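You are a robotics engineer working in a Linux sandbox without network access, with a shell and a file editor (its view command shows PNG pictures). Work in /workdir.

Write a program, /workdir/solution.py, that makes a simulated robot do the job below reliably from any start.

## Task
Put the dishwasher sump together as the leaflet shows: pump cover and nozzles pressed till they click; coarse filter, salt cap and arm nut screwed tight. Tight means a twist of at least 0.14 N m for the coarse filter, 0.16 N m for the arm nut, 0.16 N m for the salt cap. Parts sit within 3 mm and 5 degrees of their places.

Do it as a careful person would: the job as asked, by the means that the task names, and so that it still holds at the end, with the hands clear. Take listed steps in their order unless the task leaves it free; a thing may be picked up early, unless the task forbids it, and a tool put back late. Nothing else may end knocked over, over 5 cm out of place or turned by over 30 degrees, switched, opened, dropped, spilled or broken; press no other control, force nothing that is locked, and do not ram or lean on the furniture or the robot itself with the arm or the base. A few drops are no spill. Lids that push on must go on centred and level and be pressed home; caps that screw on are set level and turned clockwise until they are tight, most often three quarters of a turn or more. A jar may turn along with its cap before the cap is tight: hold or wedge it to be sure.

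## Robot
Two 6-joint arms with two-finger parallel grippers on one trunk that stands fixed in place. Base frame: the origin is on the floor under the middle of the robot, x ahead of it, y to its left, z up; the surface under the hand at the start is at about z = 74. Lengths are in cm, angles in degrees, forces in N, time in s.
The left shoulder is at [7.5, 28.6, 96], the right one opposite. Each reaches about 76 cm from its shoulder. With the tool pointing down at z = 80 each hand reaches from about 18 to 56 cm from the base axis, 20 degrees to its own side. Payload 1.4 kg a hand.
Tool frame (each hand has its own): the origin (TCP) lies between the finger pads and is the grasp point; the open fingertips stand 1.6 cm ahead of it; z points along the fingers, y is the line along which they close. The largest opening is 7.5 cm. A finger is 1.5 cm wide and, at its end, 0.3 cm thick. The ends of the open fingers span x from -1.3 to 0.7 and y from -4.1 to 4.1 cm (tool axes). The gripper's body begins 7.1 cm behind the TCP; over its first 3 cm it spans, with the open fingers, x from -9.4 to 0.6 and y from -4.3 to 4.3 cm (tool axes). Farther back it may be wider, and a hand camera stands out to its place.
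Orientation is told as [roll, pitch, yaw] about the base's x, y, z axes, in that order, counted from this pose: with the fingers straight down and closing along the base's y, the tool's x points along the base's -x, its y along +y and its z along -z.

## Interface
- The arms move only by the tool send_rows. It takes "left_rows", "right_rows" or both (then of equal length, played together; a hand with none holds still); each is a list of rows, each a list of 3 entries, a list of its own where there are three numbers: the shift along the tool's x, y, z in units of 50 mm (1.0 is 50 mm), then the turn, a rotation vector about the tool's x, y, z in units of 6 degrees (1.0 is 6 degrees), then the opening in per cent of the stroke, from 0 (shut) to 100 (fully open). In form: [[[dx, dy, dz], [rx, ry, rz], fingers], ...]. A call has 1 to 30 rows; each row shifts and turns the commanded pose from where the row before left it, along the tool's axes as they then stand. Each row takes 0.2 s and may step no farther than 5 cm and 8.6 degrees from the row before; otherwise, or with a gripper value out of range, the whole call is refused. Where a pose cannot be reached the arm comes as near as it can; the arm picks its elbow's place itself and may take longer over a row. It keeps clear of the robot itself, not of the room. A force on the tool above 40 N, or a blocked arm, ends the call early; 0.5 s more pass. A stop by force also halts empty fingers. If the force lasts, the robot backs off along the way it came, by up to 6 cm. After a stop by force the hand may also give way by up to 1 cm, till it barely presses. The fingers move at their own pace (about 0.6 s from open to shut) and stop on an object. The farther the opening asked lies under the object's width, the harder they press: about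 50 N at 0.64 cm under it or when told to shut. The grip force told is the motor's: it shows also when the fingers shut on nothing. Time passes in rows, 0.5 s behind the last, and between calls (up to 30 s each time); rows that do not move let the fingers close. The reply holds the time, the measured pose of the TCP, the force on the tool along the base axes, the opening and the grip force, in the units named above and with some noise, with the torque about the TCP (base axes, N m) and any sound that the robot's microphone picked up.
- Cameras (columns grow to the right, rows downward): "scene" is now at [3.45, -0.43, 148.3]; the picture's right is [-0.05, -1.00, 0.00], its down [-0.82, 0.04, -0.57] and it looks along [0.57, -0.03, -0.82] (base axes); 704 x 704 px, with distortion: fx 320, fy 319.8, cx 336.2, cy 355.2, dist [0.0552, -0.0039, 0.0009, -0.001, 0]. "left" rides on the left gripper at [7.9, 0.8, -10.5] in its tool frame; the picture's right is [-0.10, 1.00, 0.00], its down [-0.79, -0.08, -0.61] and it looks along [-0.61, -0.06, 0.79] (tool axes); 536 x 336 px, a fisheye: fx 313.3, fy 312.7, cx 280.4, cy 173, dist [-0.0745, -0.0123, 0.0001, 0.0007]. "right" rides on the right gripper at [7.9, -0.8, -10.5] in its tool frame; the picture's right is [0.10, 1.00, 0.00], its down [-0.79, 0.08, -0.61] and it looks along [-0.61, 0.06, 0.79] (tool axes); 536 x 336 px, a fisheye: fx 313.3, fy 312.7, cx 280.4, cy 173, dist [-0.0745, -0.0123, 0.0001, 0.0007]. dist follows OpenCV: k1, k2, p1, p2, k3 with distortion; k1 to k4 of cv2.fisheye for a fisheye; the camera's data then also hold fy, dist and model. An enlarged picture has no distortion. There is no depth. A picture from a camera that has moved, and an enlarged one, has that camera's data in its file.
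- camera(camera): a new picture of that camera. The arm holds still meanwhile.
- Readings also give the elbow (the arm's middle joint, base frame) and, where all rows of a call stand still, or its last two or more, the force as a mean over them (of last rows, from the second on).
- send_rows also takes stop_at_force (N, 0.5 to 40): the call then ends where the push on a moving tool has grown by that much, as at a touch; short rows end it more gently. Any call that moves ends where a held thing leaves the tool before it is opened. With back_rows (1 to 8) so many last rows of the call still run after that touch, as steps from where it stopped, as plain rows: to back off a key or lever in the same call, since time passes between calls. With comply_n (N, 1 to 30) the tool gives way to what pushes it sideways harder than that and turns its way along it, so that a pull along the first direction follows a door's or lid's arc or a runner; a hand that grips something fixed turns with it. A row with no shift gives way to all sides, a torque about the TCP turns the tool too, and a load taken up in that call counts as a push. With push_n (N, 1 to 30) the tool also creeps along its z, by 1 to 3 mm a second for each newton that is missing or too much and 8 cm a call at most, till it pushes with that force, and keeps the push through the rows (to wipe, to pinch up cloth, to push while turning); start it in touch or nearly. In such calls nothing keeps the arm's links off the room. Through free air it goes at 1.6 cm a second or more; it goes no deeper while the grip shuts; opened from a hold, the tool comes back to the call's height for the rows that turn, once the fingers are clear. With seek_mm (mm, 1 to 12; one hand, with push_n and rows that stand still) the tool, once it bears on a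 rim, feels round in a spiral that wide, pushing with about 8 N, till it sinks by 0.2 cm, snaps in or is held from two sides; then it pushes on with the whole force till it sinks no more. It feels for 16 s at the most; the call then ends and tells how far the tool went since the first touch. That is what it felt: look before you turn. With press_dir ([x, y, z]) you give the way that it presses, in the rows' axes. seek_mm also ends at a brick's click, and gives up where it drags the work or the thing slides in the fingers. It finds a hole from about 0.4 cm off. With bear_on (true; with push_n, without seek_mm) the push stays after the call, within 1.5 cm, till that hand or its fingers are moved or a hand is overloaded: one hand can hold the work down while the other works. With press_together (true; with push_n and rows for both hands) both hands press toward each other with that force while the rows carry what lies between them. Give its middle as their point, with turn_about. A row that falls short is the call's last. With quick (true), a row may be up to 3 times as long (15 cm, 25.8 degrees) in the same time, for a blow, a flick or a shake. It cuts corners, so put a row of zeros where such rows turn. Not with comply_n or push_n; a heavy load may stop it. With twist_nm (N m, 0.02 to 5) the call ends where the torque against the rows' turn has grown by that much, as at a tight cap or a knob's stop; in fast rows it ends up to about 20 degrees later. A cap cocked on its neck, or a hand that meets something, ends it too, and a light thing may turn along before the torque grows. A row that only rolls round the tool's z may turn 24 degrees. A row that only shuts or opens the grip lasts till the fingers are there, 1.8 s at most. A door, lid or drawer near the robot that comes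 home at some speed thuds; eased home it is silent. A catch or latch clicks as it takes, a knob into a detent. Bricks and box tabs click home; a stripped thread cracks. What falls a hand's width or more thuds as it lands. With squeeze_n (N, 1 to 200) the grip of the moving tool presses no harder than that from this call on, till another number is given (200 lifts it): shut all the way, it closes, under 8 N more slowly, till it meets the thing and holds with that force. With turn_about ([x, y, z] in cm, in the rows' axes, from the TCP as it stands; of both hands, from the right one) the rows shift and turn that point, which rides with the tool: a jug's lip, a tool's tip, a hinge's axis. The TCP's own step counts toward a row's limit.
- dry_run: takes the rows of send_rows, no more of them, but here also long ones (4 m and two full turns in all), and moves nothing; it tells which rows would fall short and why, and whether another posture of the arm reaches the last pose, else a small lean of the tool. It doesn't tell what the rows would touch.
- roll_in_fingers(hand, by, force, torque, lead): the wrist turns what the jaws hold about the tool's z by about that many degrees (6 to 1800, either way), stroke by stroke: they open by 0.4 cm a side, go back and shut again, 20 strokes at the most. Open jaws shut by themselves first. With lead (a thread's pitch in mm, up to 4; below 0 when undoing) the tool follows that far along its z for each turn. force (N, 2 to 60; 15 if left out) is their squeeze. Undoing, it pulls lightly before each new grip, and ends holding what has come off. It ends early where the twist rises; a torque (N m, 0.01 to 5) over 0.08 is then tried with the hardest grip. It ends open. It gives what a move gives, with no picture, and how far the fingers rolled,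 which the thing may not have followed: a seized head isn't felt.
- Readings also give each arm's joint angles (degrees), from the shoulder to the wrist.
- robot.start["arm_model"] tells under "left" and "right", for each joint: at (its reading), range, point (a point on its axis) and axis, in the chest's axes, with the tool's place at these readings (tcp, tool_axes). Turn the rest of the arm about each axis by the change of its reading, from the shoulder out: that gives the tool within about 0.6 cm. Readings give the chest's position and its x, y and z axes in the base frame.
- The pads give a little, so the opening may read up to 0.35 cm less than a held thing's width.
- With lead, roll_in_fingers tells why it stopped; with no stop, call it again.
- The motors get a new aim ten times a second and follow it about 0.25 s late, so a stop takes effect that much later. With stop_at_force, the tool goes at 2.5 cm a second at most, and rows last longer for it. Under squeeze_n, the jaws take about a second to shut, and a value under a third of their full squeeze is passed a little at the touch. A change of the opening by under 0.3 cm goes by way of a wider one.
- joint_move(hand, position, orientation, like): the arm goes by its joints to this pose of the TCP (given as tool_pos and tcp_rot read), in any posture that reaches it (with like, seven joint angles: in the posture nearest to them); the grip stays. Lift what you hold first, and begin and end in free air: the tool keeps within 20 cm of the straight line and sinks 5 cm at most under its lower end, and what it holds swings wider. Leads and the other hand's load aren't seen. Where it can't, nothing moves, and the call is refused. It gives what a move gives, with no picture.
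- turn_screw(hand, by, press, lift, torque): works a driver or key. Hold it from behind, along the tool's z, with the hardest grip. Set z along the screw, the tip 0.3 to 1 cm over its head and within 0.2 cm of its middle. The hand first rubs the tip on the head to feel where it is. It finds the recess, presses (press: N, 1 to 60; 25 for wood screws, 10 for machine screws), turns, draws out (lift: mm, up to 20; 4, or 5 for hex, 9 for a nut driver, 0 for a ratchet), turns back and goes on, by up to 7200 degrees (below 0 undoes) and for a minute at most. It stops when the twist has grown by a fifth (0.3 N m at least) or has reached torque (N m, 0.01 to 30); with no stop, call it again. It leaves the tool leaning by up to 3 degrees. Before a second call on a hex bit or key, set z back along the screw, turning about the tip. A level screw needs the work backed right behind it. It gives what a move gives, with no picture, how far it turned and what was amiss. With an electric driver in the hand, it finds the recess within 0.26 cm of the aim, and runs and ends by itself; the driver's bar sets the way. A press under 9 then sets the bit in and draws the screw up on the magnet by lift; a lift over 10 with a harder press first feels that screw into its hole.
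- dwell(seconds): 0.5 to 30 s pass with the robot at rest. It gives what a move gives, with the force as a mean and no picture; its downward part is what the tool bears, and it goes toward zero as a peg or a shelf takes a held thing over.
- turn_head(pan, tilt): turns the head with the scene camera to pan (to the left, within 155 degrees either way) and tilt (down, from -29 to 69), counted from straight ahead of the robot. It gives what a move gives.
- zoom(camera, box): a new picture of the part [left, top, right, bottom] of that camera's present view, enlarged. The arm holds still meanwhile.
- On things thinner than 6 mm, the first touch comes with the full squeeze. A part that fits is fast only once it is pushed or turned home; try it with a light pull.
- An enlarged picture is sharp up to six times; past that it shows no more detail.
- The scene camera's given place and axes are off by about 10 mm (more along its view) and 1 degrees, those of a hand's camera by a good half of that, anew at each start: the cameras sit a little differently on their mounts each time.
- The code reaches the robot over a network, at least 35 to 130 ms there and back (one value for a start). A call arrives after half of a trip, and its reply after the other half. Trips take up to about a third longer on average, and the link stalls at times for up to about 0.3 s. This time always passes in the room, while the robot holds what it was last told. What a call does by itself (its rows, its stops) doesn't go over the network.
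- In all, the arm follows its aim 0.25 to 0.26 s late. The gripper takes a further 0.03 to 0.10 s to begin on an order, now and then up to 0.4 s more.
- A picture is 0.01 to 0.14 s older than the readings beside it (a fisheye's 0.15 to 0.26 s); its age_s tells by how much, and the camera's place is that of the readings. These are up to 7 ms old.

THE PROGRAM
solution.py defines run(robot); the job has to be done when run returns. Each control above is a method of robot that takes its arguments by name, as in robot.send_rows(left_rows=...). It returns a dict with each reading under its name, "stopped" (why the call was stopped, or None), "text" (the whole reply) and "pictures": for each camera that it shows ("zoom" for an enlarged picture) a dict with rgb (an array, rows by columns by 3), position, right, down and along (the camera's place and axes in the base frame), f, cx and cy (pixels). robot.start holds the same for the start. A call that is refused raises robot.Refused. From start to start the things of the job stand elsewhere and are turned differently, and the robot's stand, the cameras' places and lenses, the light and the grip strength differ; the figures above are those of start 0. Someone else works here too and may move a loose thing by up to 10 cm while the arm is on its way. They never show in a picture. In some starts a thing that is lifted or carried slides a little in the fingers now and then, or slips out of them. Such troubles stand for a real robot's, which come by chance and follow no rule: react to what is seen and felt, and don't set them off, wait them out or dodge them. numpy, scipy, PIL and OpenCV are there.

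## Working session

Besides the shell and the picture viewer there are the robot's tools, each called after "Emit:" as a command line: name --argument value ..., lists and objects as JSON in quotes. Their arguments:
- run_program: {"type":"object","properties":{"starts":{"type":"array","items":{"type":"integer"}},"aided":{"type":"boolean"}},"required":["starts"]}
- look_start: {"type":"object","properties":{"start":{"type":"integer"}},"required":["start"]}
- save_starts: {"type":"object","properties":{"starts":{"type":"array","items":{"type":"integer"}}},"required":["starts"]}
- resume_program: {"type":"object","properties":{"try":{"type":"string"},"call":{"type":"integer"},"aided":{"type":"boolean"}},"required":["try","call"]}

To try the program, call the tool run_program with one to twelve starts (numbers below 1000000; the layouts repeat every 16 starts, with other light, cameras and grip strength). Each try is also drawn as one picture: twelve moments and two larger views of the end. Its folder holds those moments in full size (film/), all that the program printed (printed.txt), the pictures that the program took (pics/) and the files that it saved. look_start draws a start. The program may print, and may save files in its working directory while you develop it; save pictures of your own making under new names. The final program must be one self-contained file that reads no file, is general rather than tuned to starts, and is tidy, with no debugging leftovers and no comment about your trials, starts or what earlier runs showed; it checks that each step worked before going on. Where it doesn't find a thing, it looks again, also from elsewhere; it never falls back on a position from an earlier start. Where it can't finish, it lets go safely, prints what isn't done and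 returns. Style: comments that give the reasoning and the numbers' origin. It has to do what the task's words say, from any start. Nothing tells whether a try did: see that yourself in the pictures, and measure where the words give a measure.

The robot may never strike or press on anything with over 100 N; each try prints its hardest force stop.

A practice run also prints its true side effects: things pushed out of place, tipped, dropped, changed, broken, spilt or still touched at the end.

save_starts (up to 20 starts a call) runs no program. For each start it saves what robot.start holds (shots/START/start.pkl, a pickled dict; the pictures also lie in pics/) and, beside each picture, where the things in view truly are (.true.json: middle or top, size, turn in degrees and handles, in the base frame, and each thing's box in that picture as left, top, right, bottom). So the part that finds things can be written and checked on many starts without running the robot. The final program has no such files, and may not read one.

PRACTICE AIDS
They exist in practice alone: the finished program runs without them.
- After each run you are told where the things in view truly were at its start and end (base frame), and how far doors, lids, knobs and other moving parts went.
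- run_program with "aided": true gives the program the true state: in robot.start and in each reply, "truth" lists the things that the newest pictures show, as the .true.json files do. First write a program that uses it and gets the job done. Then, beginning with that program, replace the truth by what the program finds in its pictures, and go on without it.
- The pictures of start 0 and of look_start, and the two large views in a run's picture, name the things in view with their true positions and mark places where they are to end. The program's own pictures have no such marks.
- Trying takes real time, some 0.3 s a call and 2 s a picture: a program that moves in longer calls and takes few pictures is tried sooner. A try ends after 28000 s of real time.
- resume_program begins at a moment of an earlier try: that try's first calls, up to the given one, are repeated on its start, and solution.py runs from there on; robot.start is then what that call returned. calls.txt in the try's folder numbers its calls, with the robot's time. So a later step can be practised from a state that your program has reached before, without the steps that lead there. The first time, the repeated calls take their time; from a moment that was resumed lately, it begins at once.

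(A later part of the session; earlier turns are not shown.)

```bash
cd /workdir && cat src/60_search.py src/70_arm.py src/80_plan.py
```

```text
# ----------------------------------------------------------------------------------------------
# Finding things with the scene camera.
# ----------------------------------------------------------------------------------------------
def zoomed(robot, camera, lens, points):
    """An enlarged picture that holds the points, which are given in the camera's frame."""
    off_axis = np.arctan2(norm(points[:, :2], axis=1), points[:, 2])
    radius = np.tan(np.minimum(off_axis, 1.2)) if camera == "scene" else off_axis
    pixels = unit(points[:, :2]) * lens["f"] * radius[:, None] + (lens["cx"], lens["cy"])
    size = np.array(lens["rgb"].shape[1::-1])
    half = max(np.ptp(pixels, axis=0).max(), size[0] / 6) / 2    # sharp up to six times
    half = np.minimum(half, size / 2)
    middle = np.clip((pixels.min(0) + pixels.max(0)) / 2, half, size - half)
    box = [int(round(side)) for side in (*(middle - half), *(middle + half))]
    return robot.zoom(camera=camera, box=box)["pictures"]["zoom"]


def told_pose(picture):
    axes = np.array([picture["right"], picture["down"], picture["along"]]).T
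    return frame(Rotation.from_matrix(axes).as_matrix(), picture["position"])


def corners_of(region):
    return np.array([(x, y, TABLE) for x in region[:2] for y in region[2:]], float)


def likeness(view, thing, points):
    """How like the thing's colour the picture is at these points (0 to 1, over the last axis)."""
    miss = view.tints_at(points) - thing.colour
    leeway = 0.06 + 0.3 * norm(thing.colour[1:])    # a glint pales a strong colour
    hue = np.exp(-0.5 * (miss[..., 1:] ** 2).sum(-1) / leeway ** 2).mean(-1)
    return hue * np.exp(-0.5 * (miss[..., 0].mean(-1) / 0.35) ** 2)


def paint_of(thing, rest):
    """Points at which the thing, lying as rest, shows its colour: a small ring, and a stricter set."""
    shape = thing.shape
    radius, height = thing.paint if rest[2, 2] > 0.9 else (min(thing.paint[0], shape.middle[2] / 2), shape.middle[2])
    angle = np.arange(20) * np.pi / 10
    ring = np.c_[radius * np.cos(angle), radius * np.sin(angle), 0 * angle] + apply(rest, height * UP)
    if shape.reach < 5:
        return ring, ring
    # A long thing must show its colour all along its border: the sieve's holes alone have enough
    # edges to match any outline.
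    top = shape.hull[np.abs(shape.hull[:, 2] - height) < 0.7]
    return ring, apply(rest, top - 0.5 * np.sign(top) * (1, 1, 0))


def judged(view, thing, rest, spot, others):
    """How well the picture shows the thing lying as rest about this spot (0 to 1), and its pose."""
    fit = snapped([view], [(thing.shape, rest)], spot, spot, doubt(0.4, 0.02, 0.2, 6), others)
    colour = likeness(view, thing, apply(fit.pose, paint_of(thing, rest)[1]))
    return fit.quality * colour ** 0.5 * min(1, fit.count / 40), upright(*fit.pose[:3, 3], yaw_of(fit.pose)) @ rest


def searched(view, thing, rest, spots, others):
    """Tries the thing, lying as rest, on all spots and turned every way; gives (score, pose)s."""
    ring, paint = paint_of(thing, rest)
    colour = likeness(view, thing, spots[:, None] + ring)
    spots = spots[np.argsort(-colour)[:min(2500, (colour > max(0.25, 0.6 * colour.max())).sum())]]
    period = thing.period if abs(rest[2, 2]) > 0.9 else 2 * np.pi
    reach = norm(apply(rest, thing.shape.hull)[:, :2], axis=1).max()
    random, tried = np.random.default_rng(0), []
    tiles = np.floor(spots[:, :2] / (12 + 3 * reach)) @ (1, 100)    # within a tile the same edges show
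    for tile, yaw in itertools.product(np.unique(tiles), np.arange(0, period + 1e-6, 0.6 / reach)):
        here = spots[tiles == tile]
        colour = likeness(view, thing, here[:, None] + paint[::len(paint) // 25 + 1] @ turned(-yaw))
        here, colour = here[colour > 0.4], colour[colour > 0.4]
        if not len(here):
            continue
        points, tangents = view.edges([(thing.shape, upright(*here[0], yaw) @ rest)])
        if len(points) < 12:
            continue
        some = random.permutation(len(points))[:70]
        normals = view.outline(points[some], tangents[some])[1]
        pixels = view.pixels(points[some] + (here - here[0])[:, None])
        scores = view.match(pixels, normals, 5 if reach > 5 else 3) * colour ** 0.5
        tried += [(scores[index], *here[index], yaw) for index in np.argsort(-scores)[:40]]
    tried, found = np.array(sorted(tried, reverse=True)), []
    while len(tried) and len(found) < 5:
        spot, apart = upright(*tried[0, 1:]), tried - tried[0]
        tried = tried[(norm(apart[:, 1:3], axis=1) > 0.8 + 0.1 * reach)
                      | (np.abs(wrapped(apart[:, 4], period or 1)) > 0.5)]
        found.append(judged(view, thing, rest, spot, others))
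    return sorted(found, key=lambda entry: -entry[0])


# ----------------------------------------------------------------------------------------------
# The arms.
# ----------------------------------------------------------------------------------------------
OPEN = 7.5
JOINTS = (0, 1, 3, 4, 5, 6)    # of the seven readings, the third is always zero
JOINT_STIFFNESS = 100 * np.array([80, 80, 80, 10, 10, 10])    # N cm per radian, from pressing on the sump
DOWN = np.diag([-1.0, 1.0, -1.0])    # the tool's axes at roll, pitch and yaw 0

# A finger, from pictures of it, in sections: z, its x from and to, its y from and to (counted
# outward from half the opening).
FINGER = np.array([(1.7, -0.65, 0.67, -0.04, 0.2), (-1.29, -3.4, 0.8, 0.1, 0.62),
                   (-4.92, -8.0, 0.76, 0.25, 2.16), (-6.7, -10.0, 0.7, 0.3, 2.4)])


class Mishap(Exception):
    """A step went wrong in a way that a fresh look and another try may put right."""


def leaning(yaw, pitch):
    """Tool axes with the fingers leaning out by pitch toward yaw, and closing on the level."""
    return turned(yaw) @ rotation([0, -pitch, 0]) @ DOWN


def between(start, end, stride):
    """Poses along the straight way, no farther apart than stride; 1 cm counts as 2.5 degrees."""
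    step = offset(end, start)
    count = int(max(norm(step[:3]), norm(step[3:]) / (2.5 * DEG)) / stride) + 1
    return [nudged(start, step * (index + 1) / count) for index in range(count)]


def finger_outlines(opening):
    shape = Shape(0.1)
    for side, line in itertools.product((-1, 1), (
            [(0.67, 0.18, 1.445), (0.795, 0.62, -1.29), (0.755, 2.16, -4.92)], [(0.62, 0.02, 1.58), (0.62, 0.15, 1.58)],
            [(0.5, -0.04, 1.6), (-0.63, 0.01, 1.79)], [(-0.78, -0.035, 1.525), (-4.26, 0.16, -2.23)])):
        shape.lines(*[(x, side * (y + opening / 2), z) for x, y, z in line])
    return shape


class ReadingError:
    """Learns from sightings how the true pose of a tool differs from the read one.

    It is a Gaussian process over nudges. Its smooth part holds the scene camera's error (fixed
    in the room), the arm's sag (turning with the shoulder) and the hand camera's error (fixed in
    the tool); its rough part makes the newest sighting nearby count most."""

    def __init__(self, base):
        self.base = base
        self.sightings = []    # read pose, nudge to the seen pose, its covariance

    def _features(self, pose):
        way = pose[:3, 3] - self.base
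        shoulder = turned(np.arctan2(way[1], way[0]))
        room = lever(pose[:3, 3] - (50, 0, TABLE)) @ doubt(1.8, 1.0, 0.7, 1.0) ** 0.5
        smooth = np.hstack([room, np.kron(np.diag([0.5, 3 * DEG]), shoulder),
                            np.kron(np.diag([0.1, 0.7 * DEG]), pose[:3, :3])])
        return smooth, np.r_[pose[:3, 3], 10 * pose[:3, :3].ravel()]

    def _kernel(self, these, those):
        (a, here), (b, there) = (zip(*features) for features in (these, those))
        apart = norm(np.array(here)[:, None] - there, axis=2)
        return np.vstack(a) @ np.vstack(b).T + np.kron(np.exp(-apart / 40), doubt(0.3, 0.3, 0.8, 0.8))

    def learn(self, read, seen, spread):
        place = self._features(read)[1]
        self.sightings = [old for old in self.sightings[-40:] if norm(self._features(old[0])[1] - place) > 2.5]
        self.sightings.append((read, offset(seen, read), spread + doubt(0.005, 0.005, 0.03, 0.03)))
        reads, nudges, spreads = zip(*self.sightings)
        self.known = [self._features(pose) for pose in reads]
        self.inverse = inv(self._kernel(self.known, self.known) + block_diag(*spreads))
        self.weights = self.inverse @ np.concatenate(nudges)

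    def nudge(self, read):
        return self._kernel([self._features(read)], self.known) @ self.weights if self.sightings else np.zeros(6)

    def spread(self, read):
        here = [self._features(read)]
        if not self.sightings:
            return self._kernel(here, here)
        link = self._kernel(here, self.known)
        return self._kernel(here, here) - link @ self.inverse @ link.T


class Arm:
    """One arm with its gripper and camera. Poses are true ones unless they are called read or aim."""

    def __init__(self, robot, side):
        self.robot, self.side = robot, side
        start = robot.start
        self.links, self.chest = start["arm_model"][side], np.array(start["chest position"])
        self.base = (self.chest + self.links["point"][0]) * (1, 1, 0)
        self.error = ReadingError(self.base)
        self.heard = ""
        self._note(start)
        self.aim = self.read          # the commanded pose, from which rows count
        self.astray = False           # whether that is only a guess
        self.lag = np.zeros(6)        # by how much the aim has to lead the reading
        self.thrust = np.zeros(6)     # by how much more it leads in order to press down
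        self.opening = OPEN
        self.lens = start["pictures"][side]
        self.mount = inv(self.read) @ told_pose(self.lens)
        self.load, self.hold = None, None    # what is held, and its pose in the tool's frame

    def _note(self, reply):
        self.reply = reply
        axes = Rotation.from_euler("xyz", reply[self.side + "_tcp_rot"], degrees=True).as_matrix() @ DOWN
        self.read = frame(axes, reply[self.side + "_tool_pos"])
        self.width = reply[self.side + "_gripper_width"]
        self.heard += str(reply.get("heard", ""))
        self.force = np.array(reply.get(self.side + "_mean force") or reply[self.side + "_ft_force"])
        self.twist = reply[self.side + "_ft_torque"][2]
        if extra(reply): note("  !!", extra(reply))

    @property
    def pose(self):
        return nudged(self.read, self.error.nudge(self.read))

    @property
    def held(self):
        """The pose of the load."""
        return self.pose @ self.hold

    @property
    def yaw(self):
        """Toward where the fingers lean."""
        return np.arctan2(-self.pose[0, 1], self.pose[1, 1])

    def read_for(self, pose):
        read = nudged(pose, -self.error.nudge(self.read))
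        for _ in range(2):
            read = nudged(pose, -self.error.nudge(read))
        return read

    def bearing(self, point):
        return np.arctan2(point[1] - self.base[1], point[0] - self.base[0])

    def posture(self, poses):
        """Shoulder-to-wrist stretch, and the wrist's pitch, yaw and roll, for any number of poses.

        From arm_model: links of 26.4 and 25.2 cm that start 2 cm off the base axis, 7.3 cm on to the
        wrist's yaw axis, 16.7 cm more to the TCP, which lies 4.4 cm off the roll axis."""
        poses = np.asarray(poses)
        origin = poses[..., :3, 3]
        somewhere = origin.reshape(-1, 3)[0]
        nudge = self.error.nudge(frame(leaning(self.bearing(somewhere), 30 * DEG), somewhere))
        x, y, z = np.moveaxis(rotation(-nudge[3:]) @ poses[..., :3, :3], -1, 0)
        wrist = origin - nudge[:3] - 16.7 * z - 4.4 * x - self.base
        ahead = unit(wrist * (1, 1, 0))
        along = lambda a, b: (a * b).sum(-1)
        aside = np.cross(UP, ahead)
        lean = np.arctan2(along(z, ahead), -z[..., 2])
        out = along(wrist, ahead) - 7.3 * np.sin(lean) - 2
        rise = wrist[..., 2] + 7.3 * np.cos(lean) - self.chest[2]
        stretch = np.hypot(out, rise)
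        forearm = np.arctan2(rise, out) - np.arccos(np.minimum((stretch ** 2 + 25.2 ** 2 - 26.4 ** 2) / (50.4 * stretch), 1))
        return (stretch, forearm - lean + 76.2 * DEG, np.arcsin(np.clip(along(z, aside), -1, 1)),
                np.arctan2(along(x, aside), along(y, aside)))

    def play(self, aims, **options):
        """Sends the aim through these poses. Gives whether a twist that was asked for ended that."""
        for first in range(0, len(aims), 30):
            rows = []
            for aim in aims[first:first + 30]:
                step, self.aim = inv(self.aim) @ aim, aim
                rows.append([(step[:3, 3] / 5).round(6).tolist(), (rotvec(step) / (6 * DEG)).round(6).tolist(),
                             100 * self.opening / OPEN])
            self._note(self.robot.send_rows(**{self.side + "_rows": rows}, **options))
            stopped = self.reply["stopped"]
            if stopped or "out of reach" in self.reply["text"]:
                # The robot has then set the aim back to about where the tool is.
                self.aim, self.lag, self.thrust, self.astray = self.read, np.zeros(6), np.zeros(6), True
                if not stopped or "torque grew" not in stopped:
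                    raise Mishap(f"the {self.side} arm fell short: {stopped or 'out of reach'}")
                return True
        return False

    def renew_aim(self):
        """After a stop the aim is known only roughly; a joint move, in free air, sets it outright."""
        angles = Rotation.from_matrix(self.read[:3, :3] @ DOWN).as_euler("xyz", degrees=True)
        with contextlib.suppress(self.robot.Refused):
            reply = self.robot.joint_move(hand=self.side, position=self.read[:3, 3].tolist(), orientation=angles.tolist(),
                                          like=self.reply[self.side + "_joint angles"])
            self.aim, self.astray = self.read, bool(reply["stopped"])
            self._note(reply)

    def give(self):
        """The lead of the aim at which the fingertips press straight down with 1 N.

        The wrist is much softer than the shoulder, so merely aiming lower would also push outward."""
        moved, columns = np.eye(4), []
        for joint in JOINTS:
            axis, point = moved[:3, :3] @ self.links["axis"][joint], apply(moved, self.links["point"][joint])
            columns.append(np.r_[np.cross(axis, self.read[:3, 3] - self.chest - point), axis])
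            turn = rotation(axis * DEG * (self.reply[self.side + "_joint angles"][joint] - self.links["at"][joint]))
            moved = frame(turn, point - turn @ point) @ moved
        down = -self.read[:3, :3] @ self.pose[2, :3]
        torques = np.array(columns) @ np.r_[down, np.cross(self.read[:3, :3] @ PINCH, down)]
        return torques / JOINT_STIFFNESS @ columns

    def move(self, *poses, stride=3.0, push=0.0, rest=0, **options):
        """Goes through the poses in straight lines, eases into the last and stays for rest rows."""
        self.thrust = push * self.give()
        aims = [self.aim]
        for pose in poses:
            aims += between(aims[-1], nudged(self.read_for(pose), self.lag + self.thrust), stride)
        return self.play(aims[1:-1] + between(aims[-2], aims[-1], 1.0) + rest * aims[-1:], **options)

    def make_up(self, point, across=0.8, height=0.7, turn=0.3):
        """Lets later moves make up these shares of what the last one missed by at the point.

        Part of each miss is chance, and a turn of the hand reverses joints, whose friction then
        upsets the place: so less than the whole is made up, and least of the turn."""
        to_point = lever(point - self.pose[:3, 3])
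        miss = to_point @ (offset(self.aim, self.read) - self.thrust - self.lag)
        self.lag += inv(to_point) @ (miss * (across, across, height, turn, turn, turn))
        most = np.repeat((1.2, 2.5 * DEG), 3)    # more than this is no friction but something in the way
        self.lag = np.clip(self.lag, -most, most)

    def shut(self):
        """Softly: a pad that meets a fixed part first would jolt the arm with the whole squeeze."""
        self.opening = 0.0
        self.play([self.aim], squeeze_n=22)

    def release(self):
        """Takes the strain out of the arm, so that it does not spring away, and opens a little."""
        self.lag = np.zeros(6)
        self.move(self.pose, stride=0.8)
        self.opening, self.load = min(self.width + 2 * PLAY + 0.15, OPEN), None
        self.play([self.aim])

    def look(self, points):
        """An enlarged picture of these points, with the hand itself masked out."""
        tool = self.pose
        local = apply(inv(tool @ self.mount), points)
        view = View(zoomed(self.robot, self.side, self.lens, local), tool @ self.mount)
        bodies = [list(itertools.product((-10, 0.7), (-9, 9), (-5.8, -9)))]
        for side, index in itertools.product((-1, 1), range(len(FINGER) - 1)):
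            bodies.append([(x, side * (y + self.width / 2), row[0])
                           for row in FINGER[index:index + 2] for x in row[1:3] for y in row[3:]])
        for body in bodies:
            cv2.fillConvexPoly(view.blind, cv2.convexHull(view.pixels(apply(tool, body)).astype(np.int32)), 1)
        view.blind = cv2.dilate(view.blind, np.ones((7, 7), np.uint8))
        return view

    def find_mount(self):
        """Finds where the camera truly sits from how it sees the open fingers."""
        tips = list(itertools.product((-3, 1), (-5, 5), (-3, 3)))
        view = View(zoomed(self.robot, self.side, self.lens, apply(inv(self.mount), tips)), self.mount)
        prior = doubt(0.5, 0.5, 0.6, 0.6)
        prior[:3, :3] += np.outer(self.mount[:3, 2], self.mount[:3, 2])    # 1 cm more along its view
        fit = fitted([view], [(finger_outlines(self.width), np.eye(4))], np.eye(4), prior)
        note(self.side, "mount", fit.quality)
        if fit.quality > 0.6:
            self.mount = inv(fit.pose) @ self.mount
        return fit.quality > 0.6


# ----------------------------------------------------------------------------------------------
# Choosing grasps and ways that keep the hand clear and the arm away from its limits.
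# ----------------------------------------------------------------------------------------------
PINCH = np.array([0, 0, 1.0])    # the parts are low, so they are held near the fingertips
TIPS = np.array([(0.65, 0, 1.58), (-0.63, 0, 1.79)])
PLAY = 0.5                       # between each open pad and the part
FULL_STRETCH = 50.7              # of 51.6 cm: the readings go astray as the elbow straightens
SEATING_PITCH = 37 * DEG         # leaning more, the camera sees the seats too much from the side
YAW_STEP = 10 * DEG
FIRST_STROKE, STROKE = 60 * DEG, 100 * DEG    # of screwing; the first is made in the carrying grasp


def hand_balls(opening):
    """The hand as balls (x, y, z, radius) in the tool's frame, as measured on side views."""
    balls = []
    for side, z in itertools.product((-1, 1), (1.65, 0.9, 0, -1.1, -2.4, -3.8, -5.2, -6.6)):
        x0, x1, _, thick = (np.interp(-z, -FINGER[:, 0], column) for column in FINGER[:, 1:].T)
        balls += [(x, side * (opening / 2 + thick / 2), z - min(thick / 2, 0.15), thick / 2)
                  for x in np.linspace(x0 + thick / 2, x1 - thick / 2, int((x1 - x0) / (0.9 + thick)) + 2)]
    balls += [(x, y, -8.1, 1.5) for x in (-8.8, -6.1, -3.3, -0.6) for y in (-3.8, -1.3, 1.3, 3.8)]    # rail
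    balls += [(-4.4, 0, -12, 3.6), (-4.4, 0, -18, 5.5), (-4.4, 0, -24, 6)]                             # wrist
    balls += [(x, 0, -12, 1.2) for x in (1, 3.5, 6, 8.5)]                                              # stalk
    balls += [(x, y, z, 0) for x, z in ((10.15, -12.2), (8.46, -10.3)) for y in (-2, 0, 2)]            # camera
    balls = np.array(balls)
    balls[:, 3] += 0.03 * norm(balls[:, [0, 2]] - PINCH[[0, 2]], axis=1)    # for 1.7 degrees of doubt
    return balls


def gaps(balls, poses, obstacles, floor=TABLE):
    """For each pose and ball: the gap to the floor or the nearest obstacle, if that is within 3 cm."""
    poses = np.asarray(poses)
    centres = balls[:, :3] @ poses[:, :3, :3].transpose(0, 2, 1) + poses[:, None, :3, 3]
    nearest = centres[..., 2] - floor
    for shape, pose in obstacles:
        hull = apply(pose, shape.hull)
        margin = balls[:, 3:] + 3
        close = ((centres > hull.min(0) - margin) & (centres < hull.max(0) + margin)).all(-1)
        if close.any():
            nearest[close] = np.minimum(nearest[close], shape.distance(apply(inv(pose), centres[close])))
    return nearest - balls[:, 3]


def balls_of(thing, pose=np.eye(4)):
    return np.pad(apply(pose, thing.shape.hull), ((0, 0), (0, 1)))


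def strain(arm, poses, opening, obstacles):
    """How awkward each tool pose is: about 1 for each mild drawback, infinite where it won't do."""
    poses = np.asarray(poses)
    stretch, pitch, yaw, roll = arm.posture(poses)
    # The angles keep some degrees inside the joints' ranges; folded tighter, the arm meets itself.
    fine = ((stretch < FULL_STRETCH) & (stretch > 20) & (np.abs(pitch) < 81 * DEG) & (np.abs(yaw) < 75 * DEG)
            & (np.abs(roll) < 106 * DEG) & (norm((poses @ arm.mount)[:, :2, 3] - arm.base[:2], axis=1) > 14))
    cost = (np.maximum(stretch - 45, 0) / 2.5) ** 2 + (np.maximum(26 - stretch, 0) / 3) ** 2 + (roll / (50 * DEG)) ** 2
    cost[~fine] = np.inf
    if fine.any():
        gap = gaps(hand_balls(min(opening, OPEN)), poses[fine], obstacles)
        cost[fine] += np.where(gap.min(1) > 0.02, 0.6 * np.exp(-np.abs(gap) / 0.4).sum(1), np.inf)
    return cost


def lean_cost(pitch):
    """At 10 degrees the TCP is right under the wrist, so that pressing down does not tip the hand."""
    return ((pitch - 10 * DEG) / (16 * DEG)) ** 2


def grasp(grip, pitch, yaw):
    """The tool's pose in the frame of the upright thing."""
    axes = leaning(yaw, pitch)
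    return frame(axes, (grip.along, 0, grip.lowest - ((TIPS - PINCH) @ axes[2]).min()) - axes @ PINCH)


# grasp: the tool in the thing's frame; seat: the thing's pose at the end, if one was asked for.
Plan = collections.namedtuple("Plan", "cost arm width grasp seat", defaults=(np.inf, None, None, None, None))
TURNS = np.array([upright(0, 0, 0, yaw) for yaw in np.arange(0, 2 * np.pi - 0.01, YAW_STEP)])


def planned(arms, thing, pose, obstacles, seat=None, screwed=False, grips=None):
    """The best way to take the thing from pose and, in the same grasp, to set it on seat.

    A thing that is to be screwed may be set on turned any way, but needs room for a first stroke."""
    best = Plan()
    repeat = 1 if screwed else max(1, round(thing.period / YAW_STEP))
    for arm, grip in itertools.product(arms, grips or (thing.grips if seat is None else thing.grips[:1])):
        chosen = np.round(np.array(grip.yaws) / YAW_STEP).astype(int) if grip.yaws else np.arange(len(TURNS))
        shifts, opening = np.arange(0, len(TURNS), repeat), grip.width + 2 * PLAY
        for pitch in np.arange(-6 * DEG, 66 * DEG if seat is None else SEATING_PITCH, 3 * DEG):
            if lean_cost(pitch) > best.cost:
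                continue
            grasps = upright(grip.along, 0, 0) @ TURNS @ grasp(grip._replace(along=0), pitch, 0)
            taking = lean_cost(pitch) + strain(arm, pose @ grasps[chosen], opening, obstacles)
            if taking.min() >= best.cost:
                continue
            setting = np.zeros(len(TURNS)) if seat is None else strain(arm, seat @ grasps, opening, obstacles)
            if screwed:
                setting = np.mean([np.roll(setting, back) for back in range(round(FIRST_STROKE / YAW_STEP) + 1)], 0)
            total = taking[:, None] + setting[(chosen[:, None] + shifts) % len(TURNS)]
            which, shift = np.unravel_index(total.argmin(), total.shape)
            if total.min() < best.cost:
                best = Plan(total.min(), arm, grip.width, grasps[chosen[which]],
                            None if seat is None else seat @ TURNS[shifts[shift]])
    return best


def stroke_for(arm, thing, grip, obstacles):
    """The pitch, and the yaw to start from, at which the hand turns the thing most easily."""
    count, options = round(STROKE / YAW_STEP) + 1, []
    for pitch in np.arange(10, 41, 4) * DEG:
        poses = upright(*thing.pose[:3, 3]) @ TURNS @ grasp(grip, pitch, 0)
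        cost = strain(arm, poses, grip.width + 2 * PLAY, obstacles)
        cost = lean_cost(pitch) + np.mean([np.roll(cost, back) for back in range(count)], 0)
        options.append((cost.min(), pitch, cost.argmin() * YAW_STEP))
    if min(options)[0] == np.inf:
        raise Mishap(f"the {arm.side} hand has no room to turn the {thing.name}")
    return min(options)[1:]


def within_reach(arm, pose):
    """The pose, drawn in toward the shoulder as far as the arm's length makes it necessary."""
    excess = max(0, arm.posture(pose)[0] - FULL_STRETCH)
    return shifted(pose, -1.1 * excess * unit((pose[:3, 3] - arm.base) * (1, 1, 0)))


def way_to(arm, goal, obstacles):
    """Up, across and down: the corners of a way on which hand and load clear everything by 2 cm."""
    start, balls = arm.pose, hand_balls(max(arm.width, arm.opening))
    if arm.load:
        balls = np.vstack([balls, np.pad(apply(arm.hold, arm.load.shape.hull), ((0, 0), (0, 1)))])
    for height in max(start[2, 3], goal[2, 3]) + np.arange(0, 20, 1.0):
        corners = [within_reach(arm, shifted(end, UP * (height - end[2, 3]))) for end in (start, goal)]
        if gaps(balls, corners[:1] + between(*corners, 1.0), obstacles).min() > 2:
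            break
    return corners + [within_reach(arm, goal)]
```

```bash
cd /workdir && cat src/85_bench.py src/90_hands.py
```

```text
# ----------------------------------------------------------------------------------------------
# What is known about the bench. The sump is bolted down, so it is the measure of all the rest:
# every camera is located by how it sees the sump.
# ----------------------------------------------------------------------------------------------
# x and y from and to: the mat within the arms' reach, short of the other kit beyond y = 45.
HALVES = {"left": (22, 82, -8, 46), "right": (22, 82, -66, -6)}
WHOLE = (22, 82, -66, 46)
SEEN = 0.45    # true finds score 0.55 to 0.95, false ones under 0.4
SUNK = {"valve ball": 0.2, "yellow nozzle": 0.7, "green nozzle": 0.7}    # into holes of the peg board


def grid(region, step):
    x, y = np.meshgrid(np.arange(*region[:2], step), np.arange(*region[2:], step))
    return np.c_[x.ravel(), y.ravel(), np.full(x.size, TABLE)]


def around(thing, margin, pose=None):
    """Points that enclose the thing with a margin."""
    hull = apply(thing.pose if pose is None else pose, thing.shape.hull)
    return (hull[:, None] + margin * np.vstack([np.eye(3), -np.eye(3)])).reshape(-1, 3)


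class Bench:
    def __init__(self, robot):
        self.robot = robot
        self.things = make_kit()
        self.sump, self.board = self.things["sump"], self.things["peg board"]
        self.loose = [self.board] + [self.things[step.part] for step in STEPS]
        self.arms = {side: Arm(robot, side) for side in HALVES}
        self.lens = robot.start["pictures"]["scene"]
        self.eye = told_pose(self.lens)

    def models(self, *but):
        return [thing.model for thing in self.things.values() if thing.pose is not None and thing not in but]

    def scene_view(self, points):
        return View(zoomed(self.robot, "scene", self.lens, apply(inv(self.eye), points)), self.eye)

    def find_sump(self):
        for pan, tilt in ((-8, 57), (0, 50), (-16, 62)):    # the first centres the mat
            self.robot.turn_head(pan=pan, tilt=tilt)
            self.lens = self.robot.camera(camera="scene")["pictures"]["scene"]
            self.eye = told_pose(self.lens)
            found = searched(self.scene_view(corners_of(WHOLE)), self.sump, np.eye(4), grid((32, 66, -26, 14), 0.6), [])
            for _, guess in found[:3]:
                view = self.scene_view(around(self.sump, 2, guess))
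                prior = doubt(0.3, 0.3, 1.2, 1)
                prior[:3, :3] += 2 * np.outer(view.pose[:3, 2], view.pose[:3, 2])
                fit = fitted([view], [(self.sump.shape, np.eye(4))], guess, prior)
                if fit.quality > 0.75:
                    self.sump.pose = upright(*guess[:2, 3], TABLE, yaw_of(fit.pose))
                    self.eye = self.sump.pose @ inv(fit.pose) @ self.eye
                    return
        raise Mishap("the sump is not to be seen")

    def spots_for(self, thing, region):
        """Where the thing could lie: on the mat or on the peg board, and not inside another thing."""
        spots = grid(region, 0.5 if np.ptp(thing.shape.hull[:, 0]) > 10 else 0.25)
        for other in self.things.values():
            if other.pose is None or other is thing:
                continue
            local, hull = apply(inv(other.pose), spots * (1, 1, 0) + UP * other.centre[2]), other.shape.hull
            inside = ((local > 0.9 * hull.min(0)) & (local < 0.9 * hull.max(0))).all(1)
            if other is self.board:
                spots[inside, 2] += 1.3 - SUNK.get(thing.name.rstrip(" 12"), 0)
            elif other.name == "sieve rest":
                spots[inside, 2] -= SIEVE_REST[2]
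            else:
                spots = spots[~inside]
        if thing.name == "flat sieve" and self.things["sieve rest"].pose is None:
            spots[:, 2] -= SIEVE_REST[2]    # it hides its rest
        return spots

    def survey(self):
        """Looks for the loose things where they last were, and for the missing ones all over the mat."""
        views = {side: self.scene_view(corners_of(np.add(half, (0, 0, -6, 6)))) for side, half in HALVES.items()}
        for thing in self.loose:
            if thing.pose is not None and not thing.fast and not any(
                    judged(view, thing, frame(thing.pose), frame(None, thing.pose[:3, 3]), self.models(thing))[0] > SEEN
                    for view in views.values()):
                note("survey: lost", thing.name)
                thing.pose = None
        # The large things go first, since they carry or hide the small ones.
        for thing in sorted(self.loose, key=lambda thing: -np.prod(np.ptp(thing.shape.hull, axis=0))):
            if thing.pose is None:
                found = [entry for side, view in views.items()
                         for entry in searched(view, thing, np.eye(4), self.spots_for(thing, HALVES[side]), self.models())]
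                score, thing.pose = max([(SEEN, None), *found], key=lambda entry: entry[0])
                note("survey", thing.name, score, None if thing.pose is None else (thing.pose[:3, 3], round(yaw_of(thing.pose) / DEG)))
        sieve, rest = self.things["flat sieve"], self.things["sieve rest"]
        if rest.pose is None and sieve.pose is not None:
            rest.pose = sieve.pose @ upright(*SIEVE_REST)

    def sight(self, arm, thing, views, looseness, least=0.55):
        """Fits a resting thing in hand views and learns from it where the arm is. Gives the fit."""
        tool = arm.pose
        to_thing = lever(thing.pose[:3, 3] - tool[:3, 3])
        prior = to_thing @ (2 * arm.error.spread(arm.read) + doubt(0.05, 0.05, 0.2, 0.2)) @ to_thing.T + looseness
        fit = fitted(views, [(thing.shape, np.eye(4))], thing.pose, prior, self.models(thing))
        note("  sight", thing.name, fit.quality, fit.count, offset(fit.pose, thing.pose) * U)
        dump(views, thing, fit, self.models(thing))
        if fit.quality < least or fit.count < 25:
            return None
        back = inv(to_thing)
        arm.error.learn(arm.read, thing.pose @ inv(fit.pose) @ tool, back @ (4 * fit.spread + looseness) @ back.T)
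        change = arm.pose @ inv(tool)
        for view in views:
            view.pose = change @ view.pose
        if arm.load:
            arm.load.pose = arm.pose @ arm.hold
        return fit._replace(pose=change @ fit.pose)

    def sight_sump(self, arm, *more_views):
        # Up to 45 degrees off the camera's axis: wider pictures get too coarse.
        points = apply(inv(arm.pose @ arm.mount), around(self.sump, 2))
        points = points / np.maximum(points[:, 2:], 1e-3)
        points = np.c_[np.clip(points[:, :2], -0.9, 0.9), np.ones(len(points))]
        view = arm.look(apply(arm.pose @ arm.mount, points))
        return self.sight(arm, self.sump, [view, *more_views], doubt(0, 0, 0, 0))

    def sight_loose(self, arm, thing, margin):
        """Updates where a loose thing lies, as this arm sees it."""
        view = arm.look(around(thing, 0.4 + margin))
        fit = self.sight(arm, thing, [view], doubt(0.3 * margin, 0.1, 0.5, 6))
        if fit:
            axes = turned(yaw_of(fit.pose @ inv(thing.pose))) @ thing.pose[:3, :3]
            thing.pose = frame(axes, apply(fit.pose, thing.shape.middle) - axes @ thing.shape.middle)
        return fit

    def sight_placed(self, arm, thing, looseness):
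        """Updates where a thing on the sump is, from one picture with the sump and one without."""
        view = arm.look(around(thing, 0.8))
        self.sight_sump(arm, view)
        fit = fitted([view], [(thing.shape, np.eye(4))], thing.pose, looseness, self.models(thing))
        note("  placed", thing.name, fit.quality, fit.count, offset(fit.pose, thing.pose) * U)
        dump([view], thing, fit, self.models(thing))
        if fit.quality < 0.5 or fit.count < 25:
            return False
        thing.pose = fit.pose
        return True

    def sight_load(self, arm):
        """Updates how the load sits in the fingers, where it may have slid. Gives the picture."""
        load, tool = arm.load, arm.pose
        load.pose = arm.held
        pinch = frame(tool, apply(tool, PINCH))    # it turns and slides about the pads
        axes, place = np.kron(np.eye(2), tool[:3, :3]), inv(pinch) @ load.pose
        fits = []
        for looseness in (1, 3.5) if arm.width > 0.2 else ():
            view = arm.look(around(load, 0.6 * looseness))
            prior = axes @ np.diag(looseness * np.array([0.2, 0.04, 0.2, 1.2 * DEG, 5 * DEG, 2 * DEG])) ** 2 @ axes.T
            fit = fitted([view], [(load.shape, place)], pinch, prior, self.models(load))
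            note("  load", load.name, fit.quality, fit.count, axes.T @ offset(fit.pose, pinch) * U, arm.width)
            dump([view], load, fit._replace(pose=fit.pose @ place), self.models(load))
            fits.append((fit.quality, looseness, fit.pose, view))
            if fit.quality > 0.65:
                break
        if not fits or max(fits)[0] < 0.5:
            raise Mishap(f"the {load.name} is not seen in the fingers")
        load.pose = max(fits)[2] @ place
        arm.hold = inv(tool) @ load.pose
        return max(fits)[3]


# ----------------------------------------------------------------------------------------------
# Taking things and putting them down.
# ----------------------------------------------------------------------------------------------
STAGING = (29, 58, -49, 37)    # the part of the mat that is easy to reach and clear of the leaflet
EASY = 9                       # a plan that costs more is worth a second grasp


class Hands(Bench):
    def travel(self, arm, goal):
        up, *onward = way_to(arm, goal, self.models(arm.load))
        arm.lag = np.zeros(6)
        if arm.astray:
            arm.move(up)
            arm.renew_aim()
        arm.move(up, *onward)

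    def park(self, arm):
        """High up and to the side, where the arm hides nothing from the scene camera."""
        place = np.array([27, 44 * np.sign(arm.base[1]), 100])
        if norm(arm.pose[:3, 3] - place) > 6:
            self.travel(arm, frame(leaning(arm.bearing(place), 20 * DEG), place))

    def take_turn(self, arm):
        """Gets the other arm out of the way and, the first time, this one to know its error."""
        for other in self.arms.values():
            if other is not arm:
                self.park(other)
        middle = self.sump.pose[:3, 3]
        # From 11 cm short of the sump and 18 cm up, the camera sees all of it beside the fingers.
        for turn, pitch in ((0, 16), (25, 24), (-20, 20), (10, 12)):
            if len(arm.error.sightings) >= 2:
                return
            yaw = arm.bearing(middle) + turn * DEG * np.sign(arm.base[1])
            self.travel(arm, frame(leaning(yaw, pitch * DEG), middle + turned(yaw) @ (-11, 0, 18)))
            self.sight_sump(arm)
        if not arm.error.sightings:
            raise Mishap(f"the {arm.side} camera does not see the sump")

    def take_hold(self, plan, thing):
        """Comes down on the thing, looking twice on the way, and shuts the fingers on it."""
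        arm, wide = plan.arm, plan.width + 2 * PLAY
        self.take_turn(arm)

        def over(height):
            return within_reach(arm, shifted(thing.pose @ plan.grasp, UP * height))

        depth = apply(thing.pose, thing.shape.hull)[:, 2].max() - apply(over(0), TIPS)[:, 2].min()
        arm.opening = min(OPEN, wide + 2)
        self.travel(arm, over(depth + 2))
        for margin, height, opening, turn in ((1.5, depth + 0.6, wide + 2, 0.7), (0.4, min(depth, 0.5), wide, 0.3)):
            if not self.sight_loose(arm, thing, margin):
                raise Mishap(f"the {thing.name} is not where it was")
            arm.make_up(over(0)[:3, 3], turn=turn)
            arm.opening = min(OPEN, opening)
            arm.move(over(height), stride=0.3)
        for _ in range(3):
            arm.make_up(over(0)[:3, 3])
            arm.move(over(0), stride=0.15)
            if np.abs(offset(arm.pose, over(0))[:3]).max() < 0.15:
                break
        note("  at grasp", _, offset(arm.pose, over(0)) * U, arm.posture(arm.pose)[0])
        arm.shut()
        note("  shut", arm.width, plan.width)
        if abs(arm.width - plan.width) > 0.5:
            raise Mishap(f"the fingers missed the {thing.name}")
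        arm.load, arm.hold = thing, inv(arm.pose) @ thing.pose

    def lift(self, arm, height):
        arm.move(within_reach(arm, shifted(arm.pose, UP * height)), stride=0.7, squeeze_n=200)

    def pick(self, plan, thing):
        note("PICK", thing.name, plan.arm.side, plan.cost, np.arccos(-(thing.pose @ plan.grasp)[2, 2]) / DEG, thing.pose[:3, 3])
        self.take_hold(plan, thing)
        self.lift(plan.arm, 2.5)
        self.sight_load(plan.arm)

    def sink(self, arm, seat, height, turn=0.3):
        """One stage of the way down the seat's axis. Gives the height that the load got to."""
        arm.make_up(arm.held[:3, 3], turn=turn)
        drop = arm.held[2, 3] - seat[2, 3] - height
        arm.move(within_reach(arm, shifted(seat, UP * height) @ inv(arm.hold)), stride=np.clip(abs(drop) / 4, 0.08, 0.5))
        note("   sink %.2f" % height, offset(arm.held, seat) * U)
        return arm.held[2, 3] - seat[2, 3]

    def land(self, arm, seat):
        """The last of the way down. Each time that the load falls short, the arm leans on it more."""
        if arm.held[2, 3] - seat[2, 3] > 0.9:
            self.sink(arm, seat, 0.6)
            self.sink(arm, seat, 0.3)
        for _ in range(3):
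            if self.sink(arm, seat, -0.15) < 0.12:
                break

    def let_go(self, arm):
        arm.load.pose = arm.held
        arm.release()
        self.lift(arm, 4)

    def free_place(self, arm, thing, held_at, width, drawback=lambda pose: 0):
        """A clear place on the mat for the thing in this grasp: (drawback, pose), the least of a few."""
        others, options = self.models(thing), []
        spots = grid(STAGING, 2.5)
        # Near where the thing is, and about 42 cm out, where the hand can lean every way.
        order = norm(spots - thing.centre, axis=1) + 2 * np.abs(norm((spots - arm.base)[:, :2], axis=1) - 42)
        for spot in spots[np.argsort(order)]:
            poses = upright(*spot) @ TURNS
            poses = poses[gaps(balls_of(thing)[::3], poses, others, floor=-np.inf).min(1) > 2.9]
            if not len(poses):
                continue
            costs = strain(arm, poses @ held_at, width + 2 * PLAY, others)
            for index in np.argsort(costs)[:7 if thing.period else 1:2]:
                if costs[index] < np.inf:
                    later = drawback(poses[index])
                    options.append((later + costs[index] / 3, len(options), later, poses[index]))
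            if len(options) > (8 if options and min(options)[2] < EASY else 40):
                break
        return min(options)[2:] if options else (np.inf, None)

    def put_down(self, arm, place):
        thing = arm.load
        note("PUT", thing.name, place[:3, 3], yaw_of(place) / DEG)
        self.travel(arm, shifted(place, UP * 2.5) @ inv(arm.hold))
        self.sight_load(arm)
        self.sink(arm, place, 1.3, turn=0.8)
        # So far from the last sighting the table's height is unsure by half a centimetre: aiming that
        # much under it, the soft arm presses with about 3 N at the most.
        for height in (0.4, -0.6):
            self.sink(arm, place, height)
        arm.error.learn(arm.read, shifted(arm.pose, UP * (place[2, 3] - arm.held[2, 3])), doubt(9, 0.1, 30, 30))
        self.let_go(arm)
        thing.pose = frame(place, (*thing.pose[:2, 3], place[2, 3]))
        if not self.sight_loose(arm, thing, 0.8):
            raise Mishap(f"the {thing.name} did not stay where it was put")

    def next_move(self, thing, seat, screwed):
        """What to do toward getting the thing on its seat: (plan, what it takes, where that is put).

        Far parts can only be reached with the hand laid too flat for seating them, so they are
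        first brought nearer; and a part that stands in the hand's way is first set aside."""
        arms, others = self.arms.values(), self.models(thing)
        direct = planned(arms, thing, thing.pose, others, seat, screwed)
        options = [(direct.cost, 0, direct, thing, None)]
        if direct.cost > EASY:
            fetch = planned(arms, thing, thing.pose, others)
            if fetch.arm:
                later, place = self.free_place(fetch.arm, thing, fetch.grasp, fetch.width,
                                               lambda pose: planned(arms, thing, pose, others, seat, screwed).cost)
                options.append((max(fetch.cost, later) + 3, 1, fetch, thing, place))
        for other in self.loose if min(options)[0] > 2 * EASY else ():
            if other is thing or not other.grips or other.pose is None or norm(other.centre - thing.centre) > 28:
                continue
            rest = self.models(thing, other)
            if planned(arms, thing, thing.pose, rest).cost + EASY > min(options)[0]:
                continue
            away = planned(arms, other, other.pose, self.models(other))
            if away.arm:
                later, place = self.free_place(
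                    away.arm, other, away.grasp, away.width,
                    lambda pose: planned(arms, thing, thing.pose, [*rest, (other.shape, pose)]).cost)
                options.append((max(away.cost, later) + EASY, len(options), away, other, place))
        note("options", [(round(o[0], 1), o[3].name) for o in options])
        if min(options)[0] == np.inf:
            raise Mishap(f"no hand can get at the {thing.name}")
        return min(options)[2:]
```

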